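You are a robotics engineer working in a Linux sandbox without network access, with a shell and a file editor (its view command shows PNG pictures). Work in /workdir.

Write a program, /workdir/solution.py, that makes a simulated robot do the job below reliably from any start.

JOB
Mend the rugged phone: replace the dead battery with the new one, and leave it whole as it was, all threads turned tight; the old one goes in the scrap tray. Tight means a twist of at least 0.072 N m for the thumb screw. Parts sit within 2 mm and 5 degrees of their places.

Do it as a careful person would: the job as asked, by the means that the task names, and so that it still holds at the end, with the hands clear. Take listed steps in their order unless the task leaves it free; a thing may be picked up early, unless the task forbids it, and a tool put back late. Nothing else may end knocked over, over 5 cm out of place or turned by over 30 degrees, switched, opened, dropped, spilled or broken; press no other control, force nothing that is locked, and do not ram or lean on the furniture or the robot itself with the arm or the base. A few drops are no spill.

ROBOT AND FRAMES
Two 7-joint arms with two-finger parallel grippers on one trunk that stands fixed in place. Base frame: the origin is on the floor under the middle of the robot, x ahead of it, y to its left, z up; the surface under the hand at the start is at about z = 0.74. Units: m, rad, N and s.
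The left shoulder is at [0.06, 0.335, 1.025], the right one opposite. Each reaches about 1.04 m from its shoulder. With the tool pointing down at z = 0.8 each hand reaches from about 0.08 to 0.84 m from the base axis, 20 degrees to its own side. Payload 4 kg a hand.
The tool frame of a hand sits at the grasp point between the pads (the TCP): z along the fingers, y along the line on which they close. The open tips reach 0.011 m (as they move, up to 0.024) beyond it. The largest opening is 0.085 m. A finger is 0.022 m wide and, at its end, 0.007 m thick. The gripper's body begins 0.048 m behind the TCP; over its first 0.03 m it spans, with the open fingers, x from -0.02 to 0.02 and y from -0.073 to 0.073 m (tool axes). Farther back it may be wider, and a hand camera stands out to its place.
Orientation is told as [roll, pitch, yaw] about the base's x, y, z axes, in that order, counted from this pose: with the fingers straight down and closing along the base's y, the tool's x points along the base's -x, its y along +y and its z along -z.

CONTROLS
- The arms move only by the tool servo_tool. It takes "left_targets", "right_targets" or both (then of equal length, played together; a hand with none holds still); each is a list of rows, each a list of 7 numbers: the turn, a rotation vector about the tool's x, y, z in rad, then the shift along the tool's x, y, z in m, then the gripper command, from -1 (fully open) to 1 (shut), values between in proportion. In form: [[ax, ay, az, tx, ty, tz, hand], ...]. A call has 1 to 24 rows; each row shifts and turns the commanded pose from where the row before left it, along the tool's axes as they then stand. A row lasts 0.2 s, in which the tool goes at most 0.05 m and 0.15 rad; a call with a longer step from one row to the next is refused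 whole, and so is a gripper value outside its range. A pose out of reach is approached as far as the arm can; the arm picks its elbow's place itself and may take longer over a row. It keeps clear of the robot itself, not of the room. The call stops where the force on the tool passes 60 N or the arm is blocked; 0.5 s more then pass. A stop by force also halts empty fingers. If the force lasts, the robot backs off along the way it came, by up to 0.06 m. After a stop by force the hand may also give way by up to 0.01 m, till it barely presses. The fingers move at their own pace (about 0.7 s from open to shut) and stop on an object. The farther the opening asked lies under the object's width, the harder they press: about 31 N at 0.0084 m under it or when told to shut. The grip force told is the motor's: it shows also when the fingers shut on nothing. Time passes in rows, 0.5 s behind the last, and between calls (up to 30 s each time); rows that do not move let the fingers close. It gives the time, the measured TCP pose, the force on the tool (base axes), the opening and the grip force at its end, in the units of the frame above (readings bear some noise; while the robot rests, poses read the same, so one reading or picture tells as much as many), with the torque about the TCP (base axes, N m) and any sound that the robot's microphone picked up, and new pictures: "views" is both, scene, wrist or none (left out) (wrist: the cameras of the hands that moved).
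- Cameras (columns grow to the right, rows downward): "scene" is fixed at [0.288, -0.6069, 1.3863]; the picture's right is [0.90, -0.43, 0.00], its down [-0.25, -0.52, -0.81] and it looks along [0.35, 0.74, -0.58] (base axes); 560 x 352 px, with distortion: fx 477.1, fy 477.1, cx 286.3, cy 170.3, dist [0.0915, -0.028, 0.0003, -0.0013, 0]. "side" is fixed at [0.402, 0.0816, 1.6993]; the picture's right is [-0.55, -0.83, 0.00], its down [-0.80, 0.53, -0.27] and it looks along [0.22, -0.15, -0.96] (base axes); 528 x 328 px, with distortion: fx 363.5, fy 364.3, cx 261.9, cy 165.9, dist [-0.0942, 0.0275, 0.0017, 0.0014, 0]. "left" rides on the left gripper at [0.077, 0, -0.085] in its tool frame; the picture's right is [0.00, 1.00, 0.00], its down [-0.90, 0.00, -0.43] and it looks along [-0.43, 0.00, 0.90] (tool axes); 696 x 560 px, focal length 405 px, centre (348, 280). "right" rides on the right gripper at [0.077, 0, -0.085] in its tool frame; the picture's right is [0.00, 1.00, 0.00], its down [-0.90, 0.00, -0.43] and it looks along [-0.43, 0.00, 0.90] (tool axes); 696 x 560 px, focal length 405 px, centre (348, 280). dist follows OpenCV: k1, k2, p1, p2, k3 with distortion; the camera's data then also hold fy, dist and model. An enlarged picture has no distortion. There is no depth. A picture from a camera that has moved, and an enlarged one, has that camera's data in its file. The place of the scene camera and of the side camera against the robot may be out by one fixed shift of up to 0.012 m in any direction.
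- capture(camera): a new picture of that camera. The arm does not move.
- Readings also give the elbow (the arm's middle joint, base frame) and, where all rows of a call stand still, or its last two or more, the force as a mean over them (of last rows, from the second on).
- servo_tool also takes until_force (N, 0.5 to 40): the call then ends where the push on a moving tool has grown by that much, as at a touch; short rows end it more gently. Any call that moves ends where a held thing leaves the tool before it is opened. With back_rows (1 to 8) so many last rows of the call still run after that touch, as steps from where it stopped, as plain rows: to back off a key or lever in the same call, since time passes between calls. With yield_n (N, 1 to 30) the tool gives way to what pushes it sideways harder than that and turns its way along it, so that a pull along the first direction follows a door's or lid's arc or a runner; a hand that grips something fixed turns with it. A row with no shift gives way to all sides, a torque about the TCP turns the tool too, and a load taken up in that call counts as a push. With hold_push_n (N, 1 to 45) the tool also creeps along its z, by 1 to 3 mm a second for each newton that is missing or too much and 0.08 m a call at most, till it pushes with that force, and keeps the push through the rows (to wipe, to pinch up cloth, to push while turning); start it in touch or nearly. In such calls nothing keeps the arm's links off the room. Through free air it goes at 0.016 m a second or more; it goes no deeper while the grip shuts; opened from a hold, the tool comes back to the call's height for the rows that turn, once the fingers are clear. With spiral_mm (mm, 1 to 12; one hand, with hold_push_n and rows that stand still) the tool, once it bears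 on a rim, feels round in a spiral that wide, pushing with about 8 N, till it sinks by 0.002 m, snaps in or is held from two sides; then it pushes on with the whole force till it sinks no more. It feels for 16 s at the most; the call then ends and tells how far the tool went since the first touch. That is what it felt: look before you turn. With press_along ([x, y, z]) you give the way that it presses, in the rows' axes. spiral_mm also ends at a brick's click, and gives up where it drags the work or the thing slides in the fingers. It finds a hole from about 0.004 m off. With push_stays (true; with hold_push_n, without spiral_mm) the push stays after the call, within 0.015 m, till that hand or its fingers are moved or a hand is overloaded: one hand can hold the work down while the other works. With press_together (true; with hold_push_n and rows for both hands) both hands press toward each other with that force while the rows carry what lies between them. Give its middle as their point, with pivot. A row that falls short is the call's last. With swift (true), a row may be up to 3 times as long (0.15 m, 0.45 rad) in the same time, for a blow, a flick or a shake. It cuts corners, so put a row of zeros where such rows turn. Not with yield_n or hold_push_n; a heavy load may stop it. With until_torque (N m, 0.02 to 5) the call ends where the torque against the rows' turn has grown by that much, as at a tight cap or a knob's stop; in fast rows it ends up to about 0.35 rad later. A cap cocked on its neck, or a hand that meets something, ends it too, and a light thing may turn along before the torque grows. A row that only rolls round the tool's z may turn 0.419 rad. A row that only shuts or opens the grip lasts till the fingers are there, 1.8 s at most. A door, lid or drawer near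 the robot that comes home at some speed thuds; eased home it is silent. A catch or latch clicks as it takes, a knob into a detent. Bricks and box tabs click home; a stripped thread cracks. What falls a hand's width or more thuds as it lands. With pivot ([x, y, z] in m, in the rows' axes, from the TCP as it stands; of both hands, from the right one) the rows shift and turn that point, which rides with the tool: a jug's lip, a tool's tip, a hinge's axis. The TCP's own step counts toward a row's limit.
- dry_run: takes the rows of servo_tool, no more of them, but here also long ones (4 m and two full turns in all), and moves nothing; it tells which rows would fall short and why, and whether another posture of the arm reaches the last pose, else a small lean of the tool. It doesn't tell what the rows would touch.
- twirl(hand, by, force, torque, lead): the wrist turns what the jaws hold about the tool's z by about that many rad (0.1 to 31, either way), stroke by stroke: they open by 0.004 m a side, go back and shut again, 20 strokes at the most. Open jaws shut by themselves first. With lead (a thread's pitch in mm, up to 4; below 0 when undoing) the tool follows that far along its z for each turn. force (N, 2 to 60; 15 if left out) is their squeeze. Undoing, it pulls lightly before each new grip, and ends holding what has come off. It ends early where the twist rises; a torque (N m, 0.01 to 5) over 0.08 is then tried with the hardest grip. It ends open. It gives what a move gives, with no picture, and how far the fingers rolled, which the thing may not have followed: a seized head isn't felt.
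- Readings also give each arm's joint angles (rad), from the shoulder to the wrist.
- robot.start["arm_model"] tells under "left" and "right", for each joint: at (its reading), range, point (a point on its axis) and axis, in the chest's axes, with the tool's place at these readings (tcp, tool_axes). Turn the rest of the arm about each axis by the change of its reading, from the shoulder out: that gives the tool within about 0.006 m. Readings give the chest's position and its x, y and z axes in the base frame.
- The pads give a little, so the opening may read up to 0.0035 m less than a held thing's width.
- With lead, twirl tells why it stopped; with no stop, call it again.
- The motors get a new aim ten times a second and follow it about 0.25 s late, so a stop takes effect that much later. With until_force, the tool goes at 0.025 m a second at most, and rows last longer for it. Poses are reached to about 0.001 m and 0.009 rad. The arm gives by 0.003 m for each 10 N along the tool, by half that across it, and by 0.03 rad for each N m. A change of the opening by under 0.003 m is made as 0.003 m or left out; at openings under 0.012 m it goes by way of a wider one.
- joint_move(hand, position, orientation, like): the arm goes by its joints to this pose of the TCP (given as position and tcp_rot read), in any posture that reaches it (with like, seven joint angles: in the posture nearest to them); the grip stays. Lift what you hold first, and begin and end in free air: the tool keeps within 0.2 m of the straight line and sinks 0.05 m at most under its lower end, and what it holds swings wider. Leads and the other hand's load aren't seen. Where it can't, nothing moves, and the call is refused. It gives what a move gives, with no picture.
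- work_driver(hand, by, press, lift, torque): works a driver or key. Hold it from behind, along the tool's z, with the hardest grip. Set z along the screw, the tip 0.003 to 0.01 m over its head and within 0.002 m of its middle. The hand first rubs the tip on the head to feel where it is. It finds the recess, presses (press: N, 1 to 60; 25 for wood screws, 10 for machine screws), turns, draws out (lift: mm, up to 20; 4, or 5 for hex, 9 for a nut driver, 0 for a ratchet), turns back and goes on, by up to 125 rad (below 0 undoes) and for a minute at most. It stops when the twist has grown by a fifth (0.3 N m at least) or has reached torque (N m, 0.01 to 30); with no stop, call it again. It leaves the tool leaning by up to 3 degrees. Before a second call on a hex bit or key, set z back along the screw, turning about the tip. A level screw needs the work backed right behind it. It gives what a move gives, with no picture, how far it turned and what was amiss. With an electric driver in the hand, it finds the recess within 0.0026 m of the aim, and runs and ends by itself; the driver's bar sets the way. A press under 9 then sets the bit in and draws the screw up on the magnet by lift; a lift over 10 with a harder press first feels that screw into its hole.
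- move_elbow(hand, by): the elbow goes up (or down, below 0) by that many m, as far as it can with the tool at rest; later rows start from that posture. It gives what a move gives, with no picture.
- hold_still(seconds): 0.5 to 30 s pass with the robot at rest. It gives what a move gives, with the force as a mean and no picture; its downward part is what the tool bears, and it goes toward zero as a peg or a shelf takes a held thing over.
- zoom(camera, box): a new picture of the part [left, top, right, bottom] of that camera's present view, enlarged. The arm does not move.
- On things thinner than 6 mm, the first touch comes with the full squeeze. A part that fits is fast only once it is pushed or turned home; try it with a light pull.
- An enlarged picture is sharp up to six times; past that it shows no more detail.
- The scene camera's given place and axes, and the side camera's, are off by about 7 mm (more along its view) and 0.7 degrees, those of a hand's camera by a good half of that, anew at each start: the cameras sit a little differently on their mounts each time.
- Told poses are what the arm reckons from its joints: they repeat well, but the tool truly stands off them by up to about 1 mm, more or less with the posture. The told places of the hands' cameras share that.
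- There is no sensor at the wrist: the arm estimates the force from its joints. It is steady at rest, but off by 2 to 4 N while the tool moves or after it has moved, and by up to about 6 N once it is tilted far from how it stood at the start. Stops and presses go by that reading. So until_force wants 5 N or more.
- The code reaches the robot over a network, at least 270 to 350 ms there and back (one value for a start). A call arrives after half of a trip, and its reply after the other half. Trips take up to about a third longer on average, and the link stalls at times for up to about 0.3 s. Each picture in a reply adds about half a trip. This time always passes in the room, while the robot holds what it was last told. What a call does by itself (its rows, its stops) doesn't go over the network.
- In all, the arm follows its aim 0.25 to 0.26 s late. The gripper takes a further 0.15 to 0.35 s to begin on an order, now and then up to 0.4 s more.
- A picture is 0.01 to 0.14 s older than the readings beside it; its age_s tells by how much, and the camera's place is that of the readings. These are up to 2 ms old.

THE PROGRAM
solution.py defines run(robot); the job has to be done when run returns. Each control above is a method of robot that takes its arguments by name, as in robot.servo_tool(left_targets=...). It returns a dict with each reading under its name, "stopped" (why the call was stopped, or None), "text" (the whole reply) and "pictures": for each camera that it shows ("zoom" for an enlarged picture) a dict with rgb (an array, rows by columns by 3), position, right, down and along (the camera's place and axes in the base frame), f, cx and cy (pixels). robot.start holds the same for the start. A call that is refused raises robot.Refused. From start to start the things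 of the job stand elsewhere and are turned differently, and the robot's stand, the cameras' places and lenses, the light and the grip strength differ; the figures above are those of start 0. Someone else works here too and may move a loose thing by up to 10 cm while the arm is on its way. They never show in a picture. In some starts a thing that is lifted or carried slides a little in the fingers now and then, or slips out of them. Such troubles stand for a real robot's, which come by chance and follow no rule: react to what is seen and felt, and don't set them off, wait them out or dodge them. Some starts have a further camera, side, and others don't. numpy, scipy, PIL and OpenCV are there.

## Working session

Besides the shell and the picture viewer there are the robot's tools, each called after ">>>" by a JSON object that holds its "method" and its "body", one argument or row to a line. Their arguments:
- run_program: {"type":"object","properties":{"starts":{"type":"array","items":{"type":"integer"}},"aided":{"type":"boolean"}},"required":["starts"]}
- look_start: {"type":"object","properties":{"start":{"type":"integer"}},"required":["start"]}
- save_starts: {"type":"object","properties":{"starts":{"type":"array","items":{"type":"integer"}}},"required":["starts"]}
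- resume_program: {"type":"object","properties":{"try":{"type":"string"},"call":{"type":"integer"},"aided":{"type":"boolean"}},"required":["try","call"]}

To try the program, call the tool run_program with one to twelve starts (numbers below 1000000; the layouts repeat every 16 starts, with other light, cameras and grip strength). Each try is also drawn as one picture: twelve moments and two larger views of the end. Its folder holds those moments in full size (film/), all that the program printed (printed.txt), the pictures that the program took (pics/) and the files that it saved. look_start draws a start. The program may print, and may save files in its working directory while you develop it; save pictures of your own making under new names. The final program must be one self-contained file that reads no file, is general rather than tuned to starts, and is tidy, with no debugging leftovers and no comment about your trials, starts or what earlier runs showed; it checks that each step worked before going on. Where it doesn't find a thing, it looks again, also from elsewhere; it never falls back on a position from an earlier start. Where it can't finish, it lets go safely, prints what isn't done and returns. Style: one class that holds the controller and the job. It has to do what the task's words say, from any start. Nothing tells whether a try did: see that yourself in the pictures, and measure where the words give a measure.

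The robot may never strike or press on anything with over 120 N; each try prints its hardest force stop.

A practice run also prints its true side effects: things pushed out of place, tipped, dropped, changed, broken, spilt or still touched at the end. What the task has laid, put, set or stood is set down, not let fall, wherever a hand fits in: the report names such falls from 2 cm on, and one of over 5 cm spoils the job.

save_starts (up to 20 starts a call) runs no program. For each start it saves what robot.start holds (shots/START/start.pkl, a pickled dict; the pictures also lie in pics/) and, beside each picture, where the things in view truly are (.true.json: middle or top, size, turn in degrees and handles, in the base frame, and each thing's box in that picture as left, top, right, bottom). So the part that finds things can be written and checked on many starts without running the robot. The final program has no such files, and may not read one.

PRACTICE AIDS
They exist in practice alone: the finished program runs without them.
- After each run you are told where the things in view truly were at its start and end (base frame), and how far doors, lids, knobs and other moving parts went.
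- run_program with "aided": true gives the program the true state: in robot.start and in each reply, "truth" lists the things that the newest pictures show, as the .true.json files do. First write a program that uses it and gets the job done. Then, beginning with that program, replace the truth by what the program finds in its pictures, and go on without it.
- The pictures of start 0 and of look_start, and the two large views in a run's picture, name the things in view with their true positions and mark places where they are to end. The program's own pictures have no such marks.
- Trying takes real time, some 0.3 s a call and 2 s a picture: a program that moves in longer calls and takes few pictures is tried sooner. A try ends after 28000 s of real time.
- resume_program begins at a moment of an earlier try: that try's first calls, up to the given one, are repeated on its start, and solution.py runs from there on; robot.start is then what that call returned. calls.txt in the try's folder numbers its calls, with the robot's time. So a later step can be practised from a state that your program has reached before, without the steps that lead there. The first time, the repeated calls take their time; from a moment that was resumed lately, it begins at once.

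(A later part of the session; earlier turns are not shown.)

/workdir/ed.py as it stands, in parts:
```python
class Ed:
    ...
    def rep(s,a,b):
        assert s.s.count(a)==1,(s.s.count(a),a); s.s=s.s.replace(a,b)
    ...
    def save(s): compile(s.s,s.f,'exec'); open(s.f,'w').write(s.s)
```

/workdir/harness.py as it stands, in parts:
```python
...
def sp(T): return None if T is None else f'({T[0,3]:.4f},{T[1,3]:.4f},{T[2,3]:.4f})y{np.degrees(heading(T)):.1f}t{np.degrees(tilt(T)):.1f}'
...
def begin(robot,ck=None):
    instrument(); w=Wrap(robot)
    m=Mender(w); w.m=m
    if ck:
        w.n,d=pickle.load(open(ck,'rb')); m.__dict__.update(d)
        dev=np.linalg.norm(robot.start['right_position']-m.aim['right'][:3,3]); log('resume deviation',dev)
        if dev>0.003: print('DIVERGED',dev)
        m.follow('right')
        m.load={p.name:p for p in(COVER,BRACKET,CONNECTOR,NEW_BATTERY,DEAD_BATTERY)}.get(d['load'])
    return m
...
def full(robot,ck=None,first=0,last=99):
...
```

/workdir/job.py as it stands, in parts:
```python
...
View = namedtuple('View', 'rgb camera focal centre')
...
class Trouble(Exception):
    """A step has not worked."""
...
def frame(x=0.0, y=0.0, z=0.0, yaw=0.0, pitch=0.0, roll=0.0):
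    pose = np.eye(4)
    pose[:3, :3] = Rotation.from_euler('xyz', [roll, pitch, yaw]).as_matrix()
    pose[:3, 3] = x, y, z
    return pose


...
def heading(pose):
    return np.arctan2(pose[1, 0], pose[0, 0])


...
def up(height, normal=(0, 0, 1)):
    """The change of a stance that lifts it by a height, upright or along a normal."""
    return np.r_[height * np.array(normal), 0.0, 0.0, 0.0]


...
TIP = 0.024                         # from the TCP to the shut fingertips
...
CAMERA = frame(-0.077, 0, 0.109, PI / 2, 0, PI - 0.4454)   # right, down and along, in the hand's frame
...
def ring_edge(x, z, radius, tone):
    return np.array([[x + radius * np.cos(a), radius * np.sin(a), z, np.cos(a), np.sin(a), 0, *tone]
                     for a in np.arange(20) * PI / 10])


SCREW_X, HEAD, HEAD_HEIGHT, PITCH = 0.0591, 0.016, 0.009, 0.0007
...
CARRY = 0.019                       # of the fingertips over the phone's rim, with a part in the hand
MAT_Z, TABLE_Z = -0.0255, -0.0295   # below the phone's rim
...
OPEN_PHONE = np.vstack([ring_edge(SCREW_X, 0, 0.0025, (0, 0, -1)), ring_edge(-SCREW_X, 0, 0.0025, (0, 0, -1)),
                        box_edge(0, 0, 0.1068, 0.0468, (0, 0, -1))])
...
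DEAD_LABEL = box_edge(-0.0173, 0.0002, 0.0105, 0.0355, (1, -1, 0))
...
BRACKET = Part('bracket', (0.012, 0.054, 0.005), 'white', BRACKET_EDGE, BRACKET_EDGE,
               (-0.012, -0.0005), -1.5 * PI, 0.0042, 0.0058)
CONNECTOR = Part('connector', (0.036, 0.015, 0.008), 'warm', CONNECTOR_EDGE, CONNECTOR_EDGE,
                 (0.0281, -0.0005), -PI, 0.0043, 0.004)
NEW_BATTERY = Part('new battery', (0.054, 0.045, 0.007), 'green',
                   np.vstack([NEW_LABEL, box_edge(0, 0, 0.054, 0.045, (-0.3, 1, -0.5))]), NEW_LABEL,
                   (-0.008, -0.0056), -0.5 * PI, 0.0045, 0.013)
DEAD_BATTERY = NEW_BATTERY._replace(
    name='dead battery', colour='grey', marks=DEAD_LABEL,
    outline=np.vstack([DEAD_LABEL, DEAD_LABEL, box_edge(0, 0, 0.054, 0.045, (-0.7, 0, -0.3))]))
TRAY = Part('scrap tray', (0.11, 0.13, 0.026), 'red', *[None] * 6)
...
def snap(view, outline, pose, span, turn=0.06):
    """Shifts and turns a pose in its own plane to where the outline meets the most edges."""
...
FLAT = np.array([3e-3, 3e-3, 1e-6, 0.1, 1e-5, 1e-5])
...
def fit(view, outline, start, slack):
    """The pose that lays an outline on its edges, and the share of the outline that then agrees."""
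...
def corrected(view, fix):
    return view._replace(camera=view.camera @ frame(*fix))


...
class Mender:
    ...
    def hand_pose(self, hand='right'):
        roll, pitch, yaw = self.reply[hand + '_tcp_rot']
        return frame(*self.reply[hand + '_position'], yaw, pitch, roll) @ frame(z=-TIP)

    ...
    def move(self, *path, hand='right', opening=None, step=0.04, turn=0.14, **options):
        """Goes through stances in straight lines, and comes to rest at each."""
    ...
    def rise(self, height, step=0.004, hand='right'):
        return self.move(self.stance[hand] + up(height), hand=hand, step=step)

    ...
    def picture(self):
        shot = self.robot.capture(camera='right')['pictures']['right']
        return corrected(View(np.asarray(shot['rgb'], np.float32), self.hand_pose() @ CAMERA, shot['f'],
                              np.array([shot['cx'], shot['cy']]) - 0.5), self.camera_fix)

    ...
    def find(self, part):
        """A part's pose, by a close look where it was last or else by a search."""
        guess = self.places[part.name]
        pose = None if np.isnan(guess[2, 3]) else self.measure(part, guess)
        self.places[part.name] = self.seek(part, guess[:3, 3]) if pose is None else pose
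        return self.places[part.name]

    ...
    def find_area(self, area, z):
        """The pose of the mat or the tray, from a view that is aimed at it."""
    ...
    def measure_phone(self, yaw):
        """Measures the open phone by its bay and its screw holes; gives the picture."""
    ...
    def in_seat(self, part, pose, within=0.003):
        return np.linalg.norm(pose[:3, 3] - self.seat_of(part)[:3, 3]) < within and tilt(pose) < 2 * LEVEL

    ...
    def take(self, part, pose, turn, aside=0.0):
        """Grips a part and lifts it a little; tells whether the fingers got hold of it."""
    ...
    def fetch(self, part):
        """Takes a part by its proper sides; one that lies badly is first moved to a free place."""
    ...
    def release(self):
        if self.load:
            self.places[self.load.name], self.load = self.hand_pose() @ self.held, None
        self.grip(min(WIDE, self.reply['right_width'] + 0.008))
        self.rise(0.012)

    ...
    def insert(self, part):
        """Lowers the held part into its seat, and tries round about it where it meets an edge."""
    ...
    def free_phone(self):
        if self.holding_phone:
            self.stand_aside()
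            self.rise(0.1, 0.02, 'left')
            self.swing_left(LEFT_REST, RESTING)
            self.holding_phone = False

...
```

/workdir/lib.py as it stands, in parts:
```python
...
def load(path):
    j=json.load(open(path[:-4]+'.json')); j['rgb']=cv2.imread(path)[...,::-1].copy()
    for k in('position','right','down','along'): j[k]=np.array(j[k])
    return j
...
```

View /workdir/v.png

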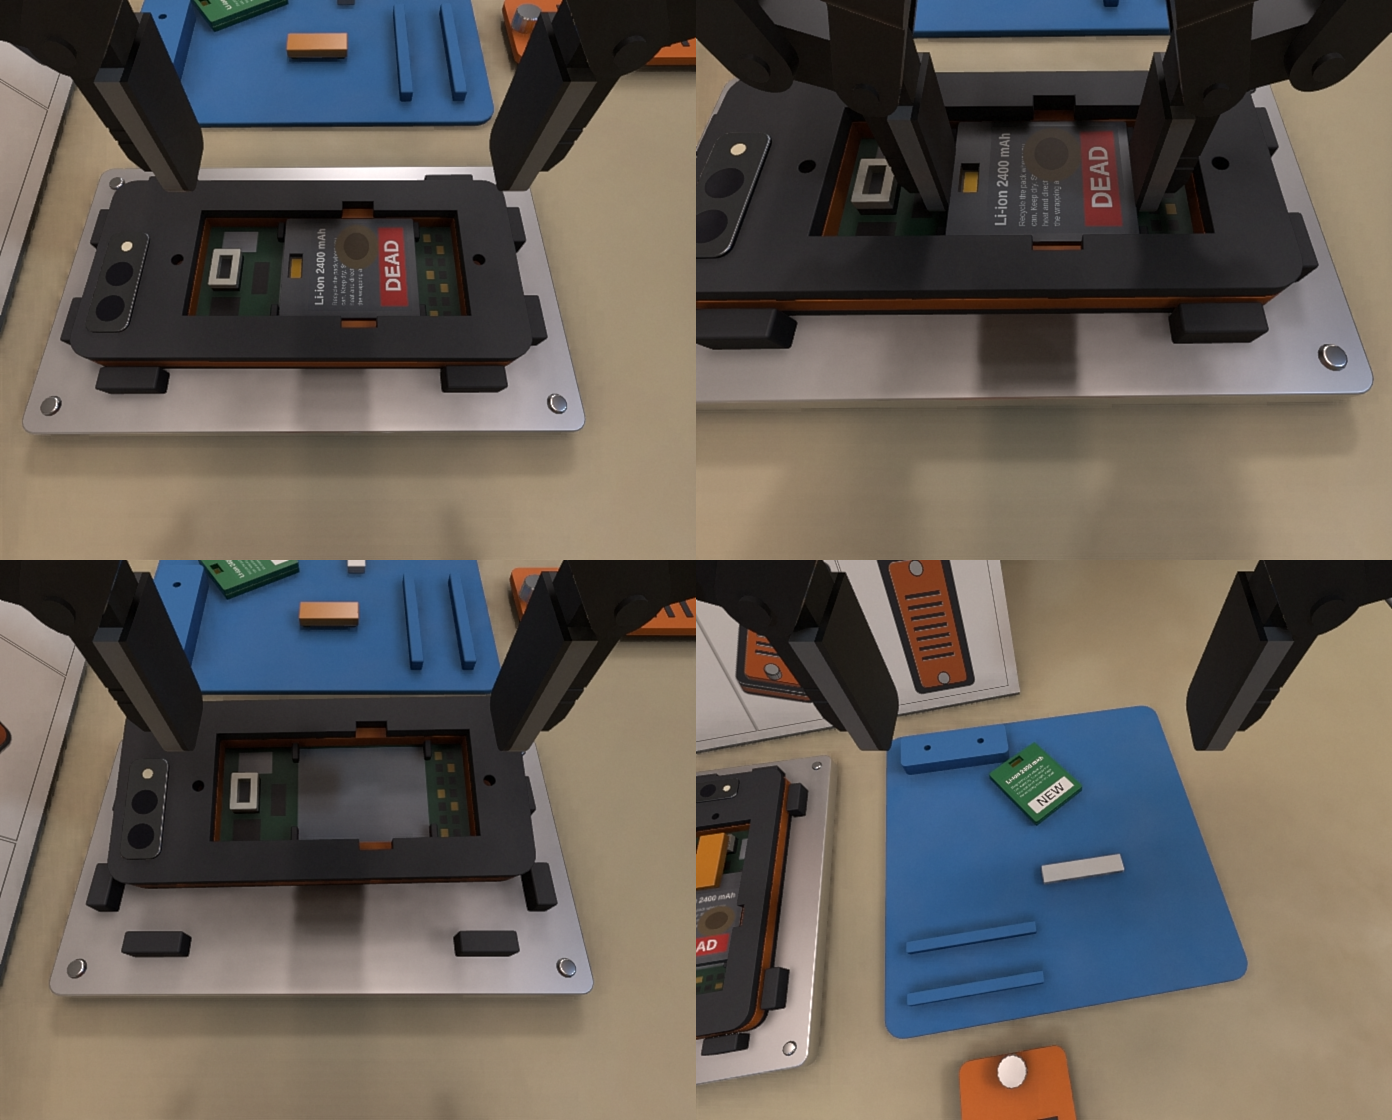

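```bash
cd /workdir && cat > off.py <<'EOF'
import pickle, json, cv2, numpy as np, re
from job import *
from harness import sp
def view(run,n,fix):
    j=json.load(open(f'runs/{run}/pics/{n:03d}_right.json'))
    rgb=cv2.imread(f'runs/{run}/pics/{n:03d}_right.png')[:,:,::-1].astype(np.float32)
    cam=np.eye(4); cam[:3,:3]=np.array([j['right'],j['down'],j['along']]).T; cam[:3,3]=j['position']
    return rgb,cam,j
def handview(run,n,pos,rot,fix):
    rgb,cam,j=view(run,n,fix)
    hand=frame(*pos,rot[2],rot[1],rot[0])@frame(z=-TIP)
    return corrected(View(rgb,hand@CAMERA,j['f'],np.array([j['cx'],j['cy']])-0.5),fix)
def state(run,k): return pickle.load(open(f'runs/{run}/ck_{k}.pkl','rb'))[1]
EOF
python - <<'EOF'
from off import *
d=state('035_start2',5); print(sp(d['phone']))
for n,pos,rot in ((191,[0.6613, 0.0246, 0.8278],[0.002, 0.0, -1.576]),(197,[0.661, 0.0291, 0.7791],[0.002, 0.0, -1.583])):
    v=handview('035_start2',n,pos,rot,d['camera_fix'])
    p,s=fit(v,OPEN_PHONE,snap(v,OPEN_PHONE,d['phone'],0.002,0.03),FLAT); print(sp(p),s)
    g=d['places']['dead battery']
    b,s=fit(v,DEAD_LABEL,snap(v,DEAD_LABEL,g,0.004),FLAT); print(sp(b),s, sp(np.linalg.inv(p)@b))
EOF
python - <<'EOF'
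import cv2
a=cv2.imread('/workdir/runs/035_start2/pics/213_right.png')[::-1,::-1]
cv2.imwrite('/workdir/v.png',cv2.resize(a[130:330,170:520],None,fx=4,fy=4,interpolation=cv2.INTER_CUBIC)*1.0*1.6)
EOF
```

```text
(0.6691,0.0299,0.7693)y-0.0t0.0
(0.6689,0.0294,0.7693)y-0.5t0.0 0.8010204081632653
(0.6604,0.0290,0.7637)y-0.3t0.0 1.0 (-0.0085,-0.0005,-0.0056)y0.1t0.0
(0.6693,0.0288,0.7693)y-0.3t0.0 0.4846938775510204
(0.6609,0.0286,0.7637)y-0.4t0.0 1.0 (-0.0084,-0.0003,-0.0056)y-0.1t0.0[ WARN:0@0.296] global loadsave.cpp:1063 imwrite_ Unsupported depth image for selected encoder is fallbacked to CV_8U.
```

View /workdir/v.png

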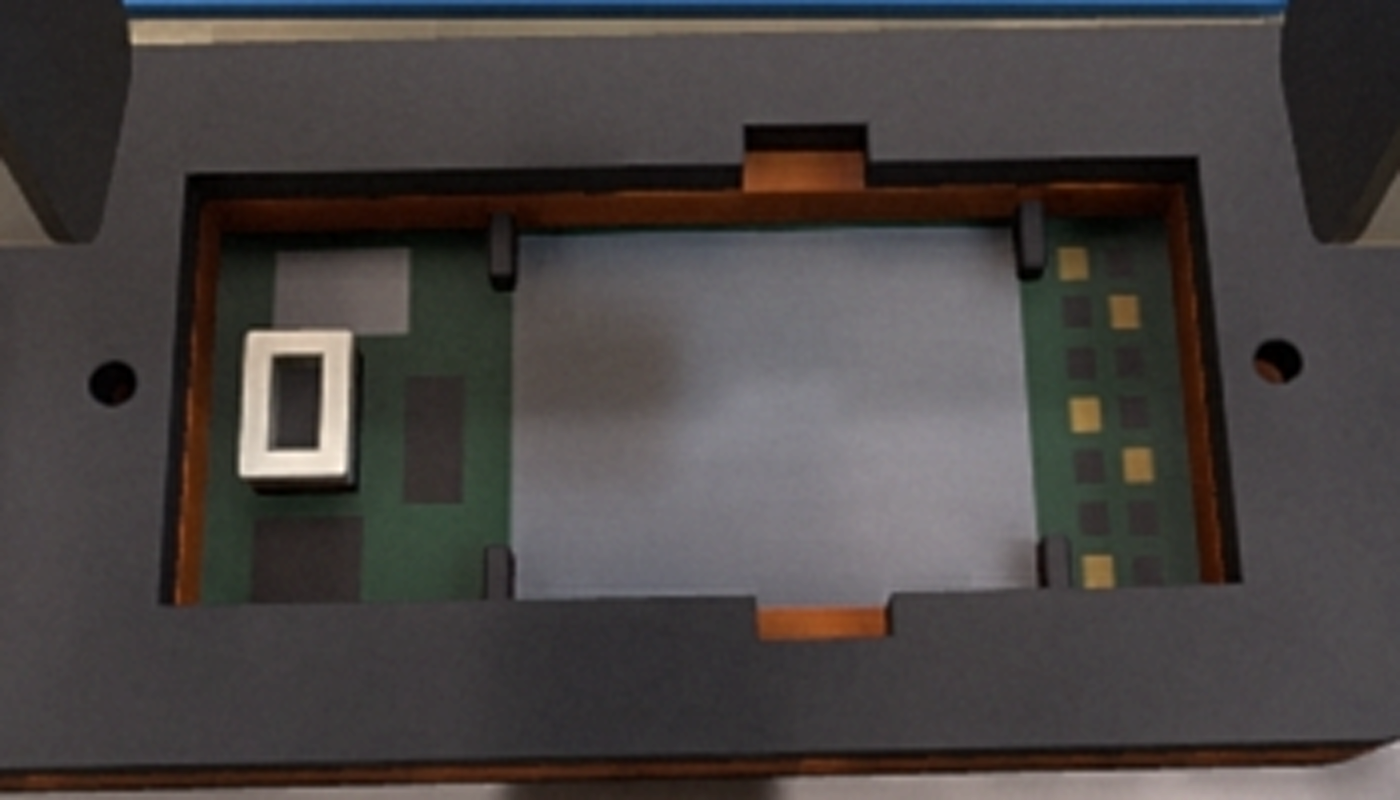

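```bash
cd /workdir && cat > solution.py <<'EOF'
import sys; sys.path.insert(0,'/workdir')
import harness
from harness import *
def run(robot):
    m=begin(robot,'/workdir/runs/035_start2/ck_5.pkl')
    m.free_phone()
    part=DEAD_BATTERY; floor=m.phone[2,3]+MAT_Z
    tray = m.find_area(TRAY, floor + TRAY.size[2] / 2)
    HOLE=ring_edge(0,0,0.0025,(0,0,-1))
    def holes():
        v=m.picture()
        h=[fit(v,HOLE,snap(v,HOLE,m.phone@frame(s*SCREW_X),0.006,0),FLAT) for s in(1,-1)]
        print(m.reply['clock'],m.reply['right_position'],m.reply['right_wrist_force'],[sp(a)+' %.2f'%b for a,b in h],np.linalg.norm(h[0][0][:3,3]-h[1][0][:3,3]).round(4))
        for t in m.robot.tr:
            if 'phone' in t['name'] or 'dead' in t['name']: print('   ',t['name'],t['centre'],t.get('tilt'))
    def lift(part,pose,grasp):
        holes()
        m.rise(0.005,0.002); holes()
        here=m.stance['right']
        for sway in (0.0025,-0.0025):
            m.move(here+np.r_[0,sway,0,0,0,0],step=0.002); holes()
            m.move(here,step=0.002); holes()
        m.rise(0.008,0.002); holes()
    m.lift=lift
    m.take(part,m.find(part),part.turn)
EOF
cat runs/035_start2/solution.py
```

```text
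import sys; sys.path.insert(0,'/workdir')
import harness
def run(robot): harness.full(robot)
```

>>> {"method": "resume_program", "body": {
  "try": "035_start2",
  "call": 144,
  "aided": true
}}

```text
start 2: the program ran to its end; ended at 504 s after 26 calls; force stops 0; side effects: fix dead is still touched; picture: runs/036_start2/film.png
truly, at the start (base frame, m): new battery middle [0.735, -0.181, 0.747], turned -58.0 degrees; back cover middle [0.669, 0.03, 0.769], turned -90.0 degrees; thumb screw middle [0.61, 0.03, 0.775], turned -90.0 degrees; thumb screw middle [0.728, 0.03, 0.775], turned -90.0 degrees; fix scrap top [0.668, 0.22, 0.744], turned -90.0 degrees; scrap tray middle [0.668, 0.22, 0.755], turned -90.0 degrees; rugged phone middle [0.678, 0.03, 0.762], turned -90.0 degrees
truly, at the end (base frame, m): new battery middle [0.735, -0.181, 0.747], turned -58.0 degrees; back cover middle [0.494, -0.141, 0.745], turned -90.0 degrees; battery connector middle [0.679, -0.127, 0.748], turned -90.0 degrees; battery bracket middle [0.662, -0.201, 0.747], turned -90.0 degrees; thumb screw middle [0.435, -0.14, 0.751], turned -16.0 degrees; thumb screw middle [0.553, -0.141, 0.751], turned 12.0 degrees; dead battery middle [0.66, 0.029, 0.773], turned -91.0 degrees; fix scrap top [0.668, 0.22, 0.744], turned -90.0 degrees; rugged phone middle [0.677, 0.029, 0.762], turned -90.0 degrees; scrap tray middle [0.668, 0.22, 0.755], turned -90.0 degrees; leaflet middle [0.909, 0.034, 0.873], turned -86.0 degrees
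489.9 [0.6606, 0.0292, 0.779] [-0.7, -0.4, 0.8] ['(0.7280,0.0281,0.7693)y13.4t0.0 1.00', '(0.6091,0.0290,0.7693)y11.1t0.0 1.00'] 0.1189
    dead battery [0.661, 0.029, 0.761] 0
    rugged phone [0.678, 0.03, 0.762] 0
492.2 [0.6606, 0.0293, 0.7836] [-1.1, -0.3, -0.5] ['(0.7281,0.0283,0.7693)y14.1t0.0 1.00', '(0.6092,0.0291,0.7693)y-1.8t0.0 1.00'] 0.1189
    dead battery [0.66, 0.029, 0.765] 0
    rugged phone [0.678, 0.03, 0.762] 0
494.3 [0.6611, 0.0307, 0.7836] [-0.9, -1.7, 0.2] ['(0.7279,0.0284,0.7693)y-1.3t0.0 1.00', '(0.6091,0.0294,0.7693)y-8.0t0.0 1.00'] 0.1188
    dead battery [0.661, 0.031, 0.765] 0
    rugged phone [0.677, 0.03, 0.762] 0
496.6 [0.6601, 0.03, 0.7837] [-0.7, 0.7, 0.3] ['(0.7281,0.0288,0.7693)y13.7t0.0 1.00', '(0.6089,0.0296,0.7693)y-10.2t0.0 1.00'] 0.1192
    dead battery [0.66, 0.03, 0.765] 0
    rugged phone [0.677, 0.03, 0.762] 0
498.7 [0.6608, 0.0288, 0.7837] [-0.1, 3.5, 0.5] ['(0.7284,0.0281,0.7693)y-11.8t0.0 1.00', '(0.6093,0.0283,0.7693)y2.4t0.0 1.00'] 0.1191
    dead battery [0.661, 0.029, 0.765] 1
    rugged phone [0.677, 0.029, 0.762] 0
500.8 [0.6608, 0.029, 0.7836] [-0.5, 1.4, 0.3] ['(0.7284,0.0280,0.7693)y13.7t0.0 1.00', '(0.6092,0.0283,0.7693)y-0.6t0.0 1.00'] 0.1192
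    dead battery [0.661, 0.029, 0.765] 0
    rugged phone [0.677, 0.029, 0.762] 0
503.5 [0.6603, 0.0291, 0.792] [0.8, 1.6, -1.3] ['(0.7279,0.0282,0.7693)y-4.5t0.0 1.00', '(0.6090,0.0285,0.7693)y-1.3t0.0 1.00'] 0.1189
    dead battery [0.66, 0.029, 0.773] 0
    rugged phone [0.677, 0.029, 0.762] 0
```

```bash
cd /workdir && cat > solution.py <<'EOF'
import sys; sys.path.insert(0,'/workdir')
import harness
from harness import *
def run(robot):
    m=begin(robot,'/workdir/runs/035_start2/ck_5.pkl'); m.holding_phone=False
    m.opening['right']=0.045
    HOLE=ring_edge(0,0,0.0025,(0,0,-1))
    def holes():
        v=m.picture()
        h=[fit(v,HOLE,snap(v,HOLE,m.phone@frame(s*SCREW_X),0.008,0),FLAT) for s in(1,-1)]
        print(m.reply['clock'],m.reply['right_position'],m.reply['right_wrist_force'],[sp(a)+' %.2f'%b for a,b in h],np.linalg.norm(h[0][0][:3,3]-h[1][0][:3,3]).round(4))
        for t in m.robot.tr:
            if 'phone' in t['name'] or 'dead' in t['name']: print('   ',t['name'],t['centre'],t.get('tilt'))
    holes()
    m.rise(-0.003,0.002); holes()
    here=m.stance['right']
    for sway in (0.0025,-0.0025):
        m.move(here+np.r_[0,sway,0,0,0,0],step=0.002); holes()
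        m.move(here,step=0.002); holes()
    m.rise(0.008,0.002); holes()
EOF
```

```text
(no output)
```

>>> {"method": "resume_program", "body": {
  "try": "035_start2",
  "call": 159,
  "aided": true
}}

```text
start 2: the program ran to its end; ended at 504 s after 13 calls; force stops 0; side effects: fix dead is still touched; picture: runs/037_start2/film.png
truly, at the start (base frame, m): new battery middle [0.735, -0.181, 0.747], turned -58.0 degrees; back cover middle [0.669, 0.03, 0.769], turned -90.0 degrees; thumb screw middle [0.61, 0.03, 0.775], turned -90.0 degrees; thumb screw middle [0.728, 0.03, 0.775], turned -90.0 degrees; fix scrap top [0.668, 0.22, 0.744], turned -90.0 degrees; scrap tray middle [0.668, 0.22, 0.755], turned -90.0 degrees; rugged phone middle [0.678, 0.03, 0.762], turned -90.0 degrees
truly, at the end (base frame, m): new battery middle [0.735, -0.181, 0.747], turned -58.0 degrees; back cover middle [0.494, -0.141, 0.745], turned -90.0 degrees; battery connector middle [0.679, -0.127, 0.748], turned -90.0 degrees; battery bracket middle [0.662, -0.201, 0.747], turned -90.0 degrees; thumb screw middle [0.435, -0.14, 0.751], turned -16.0 degrees; thumb screw middle [0.553, -0.141, 0.751], turned 12.0 degrees; dead battery middle [0.66, 0.029, 0.773], turned -90.0 degrees; fix scrap top [0.668, 0.22, 0.744], turned -90.0 degrees; rugged phone middle [0.678, 0.029, 0.762], turned -90.0 degrees; scrap tray middle [0.668, 0.22, 0.755], turned -90.0 degrees; leaflet middle [0.909, 0.034, 0.873], turned -86.0 degrees
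DIVERGED 0.16016494554895336
490.7 [0.6612, 0.0294, 0.7867] [-1.8, 1.2, -1.0] ['(0.7291,0.0284,0.7693)y15.0t0.0 1.00', '(0.6099,0.0292,0.7693)y10.3t0.0 1.00'] 0.1192
    dead battery [0.661, 0.029, 0.768] 0
    rugged phone [0.678, 0.03, 0.762] 0
492.8 [0.6607, 0.0292, 0.7839] [-1.9, 1.1, -0.5] ['(0.7285,0.0282,0.7693)y-14.0t0.0 1.00', '(0.6094,0.0290,0.7693)y-9.5t0.0 1.00'] 0.1191
    dead battery [0.661, 0.029, 0.765] 0
    rugged phone [0.678, 0.03, 0.762] 0
494.9 [0.6608, 0.0311, 0.7841] [-2.2, -1.1, -0.3] ['(0.7285,0.0286,0.7693)y12.8t0.0 1.00', '(0.6093,0.0298,0.7693)y-9.7t0.0 1.00'] 0.1192
    dead battery [0.661, 0.031, 0.765] 0
    rugged phone [0.678, 0.03, 0.762] 0
497.1 [0.6605, 0.0298, 0.7835] [-0.9, 1.4, -0.5] ['(0.7286,0.0288,0.7693)y12.9t0.0 1.00', '(0.6096,0.0298,0.7693)y2.1t0.0 1.00'] 0.119
    dead battery [0.66, 0.03, 0.765] 0
    rugged phone [0.678, 0.03, 0.762] 0
499.2 [0.6602, 0.0288, 0.7841] [-1.6, 4.5, -0.8] ['(0.7284,0.0281,0.7693)y-2.5t0.0 1.00', '(0.6092,0.0283,0.7693)y-0.0t0.0 1.00'] 0.1192
    dead battery [0.66, 0.029, 0.765] 0
    rugged phone [0.678, 0.029, 0.762] 0
501.2 [0.6604, 0.0289, 0.784] [-0.9, 2.8, -0.8] ['(0.7283,0.0281,0.7693)y-15.3t0.0 1.00', '(0.6092,0.0283,0.7693)y-0.0t0.0 1.00'] 0.1191
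    dead battery [0.66, 0.029, 0.765] 0
    rugged phone [0.678, 0.029, 0.762] 0
503.8 [0.6606, 0.0287, 0.7922] [0.6, 0.6, 0.1] ['(0.7284,0.0282,0.7693)y-15.0t0.0 1.00', '(0.6094,0.0284,0.7693)y-9.2t0.0 1.00'] 0.1189
    dead battery [0.661, 0.029, 0.773] 0
    rugged phone [0.678, 0.029, 0.762] 0
```

```bash
cd /workdir && cat > solution.py <<'EOF'
import sys; sys.path.insert(0,'/workdir')
import harness
from harness import *
def run(robot):
    m=begin(robot,'/workdir/runs/035_start2/ck_5.pkl'); m.holding_phone=False
    m.opening['right']=0.045
    HOLE=ring_edge(0,0,0.0025,(0,0,-1))
    def holes(tag):
        v=m.picture()
        h=[fit(v,HOLE,snap(v,HOLE,m.phone@frame(s*SCREW_X),0.008,0),FLAT) for s in(1,-1)]
        print(tag,m.reply['right_position'],m.reply['right_wrist_force'],[sp(a)[:15]+' %.2f'%b for a,b in h],np.linalg.norm(h[0][0][:3,3]-h[1][0][:3,3]).round(4),
         [(t['centre'],t.get('tilt')) for t in m.robot.tr if 'phone' in t['name'] or 'dead' in t['name']])
        return np.linalg.norm(h[0][0][:3,3]-h[1][0][:3,3])
    base=m.stance['right'].copy()
    holes('grip')
    for dy in (-0.002,0.003,-0.0012,-0.003,0.002):
        m.move(base+np.r_[0,dy,0,0,0,0],step=0.002)
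        m.rise(0.005,0.002)
        if holes(f'dy {dy} up')>0.1205:
            here=base+up(0.005)
            for sway in (0.0025,-0.0025):
                m.move(here+np.r_[0,sway,0,0,0,0],step=0.002); holes(f'  sway {sway}')
                m.move(here,step=0.002); holes('  back')
        m.move(base+up(0.005),base,step=0.002)
EOF
```

```text
(no output)
```

>>> {"method": "resume_program", "body": {
  "try": "035_start2",
  "call": 158,
  "aided": true
}}

```text
start 2: the program ran to its end; ended at 519 s after 21 calls; force stops 0; side effects: fix dead is still touched; picture: runs/038_start2/film.png
truly, at the start (base frame, m): new battery middle [0.735, -0.181, 0.747], turned -58.0 degrees; back cover middle [0.669, 0.03, 0.769], turned -90.0 degrees; thumb screw middle [0.61, 0.03, 0.775], turned -90.0 degrees; thumb screw middle [0.728, 0.03, 0.775], turned -90.0 degrees; fix scrap top [0.668, 0.22, 0.744], turned -90.0 degrees; scrap tray middle [0.668, 0.22, 0.755], turned -90.0 degrees; rugged phone middle [0.678, 0.03, 0.762], turned -90.0 degrees
truly, at the end (base frame, m): new battery middle [0.735, -0.181, 0.747], turned -58.0 degrees; back cover middle [0.494, -0.141, 0.745], turned -90.0 degrees; battery connector middle [0.679, -0.127, 0.748], turned -90.0 degrees; battery bracket middle [0.662, -0.201, 0.747], turned -90.0 degrees; thumb screw middle [0.435, -0.14, 0.751], turned -16.0 degrees; thumb screw middle [0.553, -0.141, 0.751], turned 12.0 degrees; dead battery middle [0.66, 0.029, 0.761], turned -90.0 degrees; fix scrap top [0.668, 0.22, 0.744], turned -90.0 degrees; rugged phone middle [0.678, 0.03, 0.762], turned -90.0 degrees; scrap tray middle [0.668, 0.22, 0.755], turned -90.0 degrees; leaflet middle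 [0.909, 0.034, 0.873], turned -86.0 degrees
DIVERGED 0.161727428840174
grip [0.661, 0.0294, 0.7794] [-2.3, -0.1, 0.6] ['(0.7288,0.0283, 1.00', '(0.6096,0.0291, 1.00'] 0.1192 [([0.661, 0.029, 0.76], 0), ([0.678, 0.03, 0.762], 0)]
dy -0.002 up [0.6601, 0.0286, 0.7805] [-0.5, 3.7, -4.0] ['(0.7287,0.0274, 1.00', '(0.6084,0.0273, 1.00'] 0.1204 [([0.66, 0.029, 0.762], 0), ([0.677, 0.029, 0.763], 0)]
dy 0.003 up [0.6613, 0.0313, 0.7842] [-0.6, -3.4, -1.7] ['(0.7283,0.0295, 1.00', '(0.6091,0.0294, 1.00'] 0.1192 [([0.661, 0.031, 0.766], 0), ([0.678, 0.031, 0.762], 0)]
dy -0.0012 up [0.6603, 0.0285, 0.7794] [1.9, 3.4, -4.0] ['(0.7280,0.0281, 1.00', '(0.6091,0.0283, 1.00'] 0.119 [([0.66, 0.029, 0.761], 0), ([0.677, 0.029, 0.762], 0)]
dy -0.003 up [0.6598, 0.0286, 0.7802] [1.7, 3.6, -5.2] ['(0.7282,0.0278, 1.00', '(0.6083,0.0276, 1.00'] 0.1199 [([0.66, 0.029, 0.761], 0), ([0.677, 0.029, 0.762], 0)]
dy 0.002 up [0.6611, 0.0314, 0.7843] [-0.9, -0.2, 0.7] ['(0.7286,0.0297, 1.00', '(0.6092,0.0301, 1.00'] 0.1194 [([0.661, 0.031, 0.765], 0), ([0.678, 0.031, 0.762], 0)]
```

```bash
cd /workdir && cp job.py job_v3.py && cat ed.py && python - <<'EOF'
from ed import Ed
e=Ed()
e.rep('''BRACKET_EDGE = box_edge''','''SCREW_HOLE = ring_edge(0, 0, 0.0025, (0, 0, -1))
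BRACKET_EDGE = box_edge''')
e.rep('''CLIPS = (BRACKET.name, CONNECTOR.name)
''','''CLIPS = (BRACKET.name, CONNECTOR.name)
BATTERIES = (DEAD_BATTERY.name, NEW_BATTERY.name)
''')
e.rep('''    def seat_of(self, part):''','''    def hole_spacing(self):
        """How far apart the phone's screw holes seem to be; farther when the phone has been raised."""
        view = self.picture()
        far, near = (fit(view, SCREW_HOLE, snap(view, SCREW_HOLE, self.phone @ frame(x), 0.006, 0), FLAT)[0]
                     for x in (SCREW_X, -SCREW_X))
        return np.linalg.norm(far[:3, 3] - near[:3, 3])

    def seat_of(self, part):''')
e.rep('''        if not self.rise(0.008, 0.002):
            self.release()
            raise Trouble(f'the {part.name} did not come along')
''','''        caught = part.name in BATTERIES and self.in_seat(part, pose) and not self.ease_out(part, pose)
        start = self.hand_pose()[2, 3]
        while self.hand_pose()[2, 3] < start + 0.005:
            if caught or self.stance['right'][2] > start + 0.025 or not self.rise(0.008, 0.002):
                self.release()
                raise Trouble(f'the {part.name} did not come along')
''')
e.rep('''    def shift(self, part):''','''    def ease_out(self, part, pose):
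        """Raises a gripped battery past the lip of the bay; tells whether it got there and the phone stayed down."""
        seat, spacing, start = self.seat_of(part), self.hole_spacing(), self.hand_pose()[2, 3]
        middle = self.stance['right'] + np.r_[(seat - pose)[:2, 3], 0, heading(seat) - heading(pose), 0, 0]
        for aside in (0, 0.0008, -0.0008, 0.0016, -0.0016):
            stance = middle + np.r_[aside * seat[:3, 1], 0, 0, 0]
            self.move(stance, stance + up(0.005), step=0.002)
            if self.hand_pose()[2, 3] > start + 0.003 and self.hole_spacing() < spacing + 0.001:
                return True
            self.move(stance, step=0.002)
        return False

    def shift(self, part):''')
e.rep('''            self.fetch(part)
            square =''','''            if self.in_seat(part, self.places[part.name]):
                self.measure_phone(part.turn)
            self.fetch(part)
            square =''')
e.save()
EOF
grep -n "until_force': 32" runs/033_start4/log.txt runs/035_start7/log.txt | cut -c1-260
```

```text
class Ed:
    def __init__(s,f='/workdir/job.py'): s.f=f; s.s=open(f).read()
    def rep(s,a,b):
        assert s.s.count(a)==1,(s.s.count(a),a); s.s=s.s.replace(a,b)
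    def between(s,a,b,new):
        i=s.s.index(a); j=s.s.index(b,i) if b else len(s.s); s.s=s.s[:i]+new+s.s[j:]
    def save(s): compile(s.s,s.f,'exec'); open(s.f,'w').write(s.s)
runs/033_start4/log.txt:473:      [204] r12 {'until_force': 32} t=595.8 p=[0.7455, -0.0681, 0.7898] e=[-0.1 -0.  18.6] r=[0.0, 0.107, -3.136] F=[-9.6, -4.3, 23.4] Tz=0.14 w=0.0149 g=32.9   ['heard: snap']
runs/033_start4/log.txt:521:      [226] r12 {'until_force': 32} t=635.6 p=[0.7071, -0.0681, 0.7891] e=[ 0.4 -0.2 18.5] r=[-0.007, -0.003, 1.58] F=[-9.1, -4.2, 24.6] Tz=0.07 w=0.012 g=33.7   ['heard: snap']
runs/035_start7/log.txt:542:      [241] r12 {'until_force': 32} t=613.8 p=[0.6473, -0.0197, 0.7886] e=[ 0.3 -0.3 18.3] r=[-0.009, 0.005, -3.133] F=[-9.6, -4.4, 27.2] Tz=0.17 w=0.0148 g=25.1   ['heard: snap']
runs/035_start7/log.txt:591:      [263] r12 {'until_force': 32} t=653.6 p=[0.6077, -0.0201, 0.7885] e=[-0.2  0.3 18.1] r=[-0.002, -0.004, 1.581] F=[-1.5, -0.5, 0.8] Tz=0.11 w=0.012 g=25.9  row 12 (right hand): FORCE; the commanded pose now lies on the row's li
```

```bash
cd /workdir && nproc && grep -n -B3 "left the tool" runs/*/log.txt | cut -c1-330 | head -60
```

```text
2
runs/029_start1/log.txt-64-    load_offset() = 0.0007
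runs/029_start1/log.txt-65-      [175] r6  t=465.5 p=[0.6279, -0.1934, 0.775] e=[0.3 0.1 0.2] r=[-0.003, 0.005, -2.183] F=[1.4, -0.4, 0.4] Tz=-0.14 w=0.0541 g=25.8   
runs/029_start1/log.txt-66-    take(new battery, (0.6276,-0.1935,0.7512)y-34.9t0.0, -1.5708) = True
runs/029_start1/log.txt:67:      [176] r10  t=467.0 p=[0.6215, -0.1319, 0.8131] e=[  10.2 -111.6    0.4] r=[-0.005, -0.002, -1.97] F=[-1.2, -1.0, -0.4] Tz=-0.04 w=0.0424 g=0.1  row 4 (right hand): the held thing left the tool; the commanded pose is now the measured one 
--
runs/032_start1/log.txt-22-    load_offset() = -0.0001
runs/032_start1/log.txt-23-      [175] r6  t=465.1 p=[0.6272, -0.194, 0.7739] e=[-0.2 -0.2 -0.9] r=[-0.002, 0.002, -2.178] F=[-0.7, 1.3, -2.9] Tz=-0.1 w=0.0541 g=25.8   
runs/032_start1/log.txt-24-    take(new battery, (0.6273,-0.1939,0.7512)y-34.9t0.0, -1.5708) = True
runs/032_start1/log.txt:25:      [176] r10  t=467.5 p=[0.6116, -0.0211, 0.8124] e=[ 0.   0.1 -0.3] r=[0.002, 0.0, -1.569] F=[0.0, 0.2, -0.1] Tz=0.23 w=0.0451 g=0.0  row 8 (right hand): the held thing left the tool; the commanded pose is now the measured one 
--
runs/033_start1/log.txt-171-  >load_offset()
runs/033_start1/log.txt-172-      [73] capture
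runs/033_start1/log.txt-173-    load_offset() = 0.0003
runs/033_start1/log.txt:174:      [74] r6  t=288.6 p=[0.6183, -0.0196, 0.7973] e=[-0.   0.3 -0.6] r=[0.0, 0.003, 3.142] F=[-0.8, -0.2, -0.7] Tz=-0.2 w=0.0472 g=0.0  row 6 (right hand): the held thing left the tool; the commanded pose is now the measured one 
```

```bash
cd /workdir && python - <<'EOF'
from ed import Ed
e=Ed()
e.rep("up(-0.02), step=0.002, until_force=32)","up(-0.027), step=0.002, until_force=32)")
e.rep("point = [*tray[:2, 3], self.phone[2, 3] + CARRY + 0.01]","point = [*tray[:2, 3], self.phone[2, 3] + CARRY]")
e.rep('''            self.rise(point[2] - self.stance['right'][2], 0.02)
''','''            stance[2] += max(0.0, part.size[1] / 2 * abs(np.sin(stance[4])) - 0.007)
''')
e.save()
EOF
cat > solution.py <<'EOF'
import sys; sys.path.insert(0,'/workdir')
import harness
def run(robot): harness.full(robot)
EOF
cat summ.sh
```

```text
#!/bin/bash
for r in "$@"; do echo "== $r"; grep "#### STEP\|!!!\|count_turns(.*=" runs/$r/log.txt | sed -e 's/#### STEP \([0-9]*\) [a-z ]*/S\1@/' -e 's/ *count_turns(.*) = /c/' | cut -c1-90 | tr '\n' ' '; echo; echo -n "touch gaps: "; awk '/#### STEP 3 /,/#### STEP 11 /' runs/$r/log.txt | grep "touch(.*=\|#### STEP" | sed -e 's/#### STEP \([0-9]*\).*/| S\1/' -e 's/.*= //' | awk '{if($1=="|")printf "%s ",$0; else printf "%.1f ",$1*1000}'; echo; echo -n "offsets: "; grep "load_offset() =" runs/$r/log.txt | awk '{printf "%.1f ",$3*1000}'; echo; grep -o "heard.*" runs/$r/log.txt | tr '\n' ' '; echo; done
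```

>>> {"method": "run_program", "body": {
  "starts": [16,19,24,25,27,31],
  "aided": false
}}

```text
start 16: the program ran to its end; ended at 1050 s after 371 calls; force stops 0; side effects: none; picture: runs/039_start16/film.png
truly, at the start (base frame, m): new battery middle [0.683, -0.166, 0.747], turned -86.0 degrees; back cover middle [0.669, -0.02, 0.769], turned -90.0 degrees; thumb screw middle [0.61, -0.02, 0.775], turned -90.0 degrees; thumb screw middle [0.728, -0.02, 0.775], turned -90.0 degrees; fix scrap top [0.516, -0.033, 0.744], turned -90.0 degrees; scrap tray middle [0.516, -0.033, 0.755], turned -90.0 degrees; rugged phone middle [0.678, -0.02, 0.762], turned -90.0 degrees
truly, at the end (base frame, m): new battery middle [0.661, -0.019, 0.76], turned -90.0 degrees; back cover middle [0.669, -0.02, 0.769], turned -90.0 degrees; thumb screw middle [0.61, -0.019, 0.775], turned -37.0 degrees; thumb screw middle [0.728, -0.02, 0.775], turned -46.0 degrees; dead battery middle [0.522, -0.031, 0.747], turned -90.0 degrees; fix scrap top [0.516, -0.033, 0.744], turned -90.0 degrees; scrap tray middle [0.516, -0.033, 0.755], turned -90.0 degrees; rugged phone middle [0.678, -0.02, 0.762], turned -90.0 degrees
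679.3 Trouble: the cover slipped out of the fingers.
ALL DONE

start 19: the program ran to its end; ended at 164 s after 91 calls; force stops 0; side effects: none; picture: runs/039_start19/film.png
truly, at the start (base frame, m): new battery middle [0.663, -0.332, 0.747], turned -57.0 degrees; back cover middle [0.619, -0.12, 0.769], turned -90.0 degrees; thumb screw middle [0.56, -0.12, 0.775], turned -90.0 degrees; thumb screw middle [0.678, -0.12, 0.775], turned -90.0 degrees; fix scrap top [0.618, 0.07, 0.744], turned -90.0 degrees; scrap tray middle [0.618, 0.07, 0.755], turned -90.0 degrees; rugged phone middle [0.628, -0.12, 0.762], turned -90.0 degrees
truly, at the end (base frame, m): new battery middle [0.663, -0.332, 0.747], turned -57.0 degrees; back cover middle [0.619, -0.12, 0.769], turned -90.0 degrees; thumb screw middle [0.56, -0.12, 0.775], turned -90.0 degrees; thumb screw middle [0.678, -0.12, 0.775], turned -90.0 degrees; fix scrap top [0.618, 0.07, 0.744], turned -90.0 degrees; rugged phone middle [0.628, -0.12, 0.762], turned -90.0 degrees; scrap tray middle [0.618, 0.07, 0.755], turned -90.0 degrees; leaflet middle [0.87, 0.004, 0.873], turned -90.0 degrees
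30.8 Trouble: the right hand did not get through: out of reach.
63.6 Trouble: the right hand did not get through: out of reach.
96.0 Trouble: the right hand did not get through: out of reach.
127.8 Trouble: the right hand did not get through: out of reach.
159.2 Trouble: the right hand did not get through: out of reach.
FAILED find the phone

start 24: the program ran to its end; ended at 850 s after 309 calls; force stops 0; side effects: none; picture: runs/039_start24/film.png
truly, at the start (base frame, m): new battery middle [0.589, -0.229, 0.753], turned -102.0 degrees; back cover middle [0.619, -0.07, 0.769], turned -90.0 degrees; thumb screw middle [0.56, -0.07, 0.775], turned -90.0 degrees; thumb screw middle [0.678, -0.07, 0.775], turned -90.0 degrees; fix scrap top [0.618, 0.12, 0.744], turned -90.0 degrees; scrap tray middle [0.618, 0.12, 0.755], turned -90.0 degrees; rugged phone middle [0.628, -0.07, 0.762], turned -90.0 degrees; leaflet middle [0.869, -0.015, 0.873], turned -88.0 degrees
truly, at the end (base frame, m): new battery middle [0.611, -0.07, 0.76], turned -91.0 degrees; back cover middle [0.62, -0.07, 0.769], turned -90.0 degrees; thumb screw middle [0.56, -0.069, 0.775], turned -45.0 degrees; thumb screw middle [0.678, -0.07, 0.775], turned -32.0 degrees; dead battery middle [0.623, 0.122, 0.747], turned -90.0 degrees; fix scrap top [0.618, 0.12, 0.744], turned -90.0 degrees; rugged phone middle [0.628, -0.07, 0.762], turned -90.0 degrees; scrap tray middle [0.618, 0.12, 0.755], turned -90.0 degrees
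ALL DONE

start 25: the program ran to its end; ended at 933 s after 324 calls; force stops 0; side effects: none; picture: runs/039_start25/film.png
truly, at the start (base frame, m): new battery middle [0.627, -0.174, 0.747], turned -84.0 degrees; back cover middle [0.619, 0.03, 0.769], turned -90.0 degrees; thumb screw middle [0.56, 0.03, 0.775], turned -90.0 degrees; thumb screw middle [0.678, 0.03, 0.775], turned -90.0 degrees; fix scrap top [0.618, 0.22, 0.744], turned -90.0 degrees; scrap tray middle [0.618, 0.22, 0.755], turned -90.0 degrees; rugged phone middle [0.628, 0.03, 0.762], turned -90.0 degrees
truly, at the end (base frame, m): new battery middle [0.611, 0.031, 0.76], turned -89.0 degrees; back cover middle [0.62, 0.031, 0.769], turned -90.0 degrees; thumb screw middle [0.56, 0.031, 0.775], turned -46.0 degrees; thumb screw middle [0.678, 0.031, 0.775], turned -62.0 degrees; dead battery middle [0.627, 0.222, 0.747], turned -136.0 degrees; fix scrap top [0.618, 0.22, 0.744], turned -90.0 degrees; rugged phone middle [0.628, 0.031, 0.762], turned -90.0 degrees; scrap tray middle [0.618, 0.22, 0.755], turned -90.0 degrees
341.4 Trouble: the cover slipped out of the fingers.
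ALL DONE

start 27: the program ran to its end; ended at 1143 s after 407 calls; force stops 0; side effects: none; picture: runs/039_start27/film.png
truly, at the start (base frame, m): new battery middle [0.767, -0.273, 0.747], turned -122.0 degrees; back cover middle [0.719, -0.07, 0.769], turned -90.0 degrees; thumb screw middle [0.66, -0.07, 0.775], turned -90.0 degrees; thumb screw middle [0.778, -0.07, 0.775], turned -90.0 degrees; fix scrap top [0.718, 0.12, 0.744], turned -90.0 degrees; scrap tray middle [0.718, 0.12, 0.755], turned -90.0 degrees; rugged phone middle [0.728, -0.07, 0.762], turned -90.0 degrees
truly, at the end (base frame, m): new battery middle [0.71, -0.069, 0.76], turned -90.0 degrees; back cover middle [0.719, -0.07, 0.769], turned -90.0 degrees; thumb screw middle [0.66, -0.07, 0.775], turned -49.0 degrees; thumb screw middle [0.778, -0.069, 0.775], turned -42.0 degrees; dead battery middle [0.726, 0.124, 0.747], turned -145.0 degrees; fix scrap top [0.718, 0.12, 0.744], turned -90.0 degrees; rugged phone middle [0.728, -0.07, 0.762], turned -90.0 degrees
555.3 Trouble: the new battery slipped out of the fingers.
ALL DONE

start 31: the program ran to its end; ended at 1080 s after 383 calls; force stops 0; side effects: none; picture: runs/039_start31/film.png
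truly, at the start (base frame, m): new battery middle [0.664, -0.176, 0.747], turned -92.0 degrees; back cover middle [0.669, 0.03, 0.769], turned -90.0 degrees; thumb screw middle [0.61, 0.03, 0.775], turned -90.0 degrees; thumb screw middle [0.728, 0.03, 0.775], turned -90.0 degrees; fix scrap top [0.668, 0.22, 0.744], turned -90.0 degrees; scrap tray middle [0.668, 0.22, 0.755], turned -90.0 degrees; rugged phone middle [0.678, 0.03, 0.762], turned -90.0 degrees
truly, at the end (base frame, m): new battery middle [0.66, 0.03, 0.76], turned -90.0 degrees; back cover middle [0.669, 0.03, 0.769], turned -90.0 degrees; thumb screw middle [0.609, 0.03, 0.775], turned -49.0 degrees; thumb screw middle [0.727, 0.029, 0.775], turned -13.0 degrees; dead battery middle [0.676, 0.222, 0.747], turned -138.0 degrees; fix scrap top [0.668, 0.22, 0.744], turned -90.0 degrees; rugged phone middle [0.677, 0.03, 0.762], turned -90.0 degrees; scrap tray middle [0.668, 0.22, 0.755], turned -90.0 degrees
ALL DONE
```

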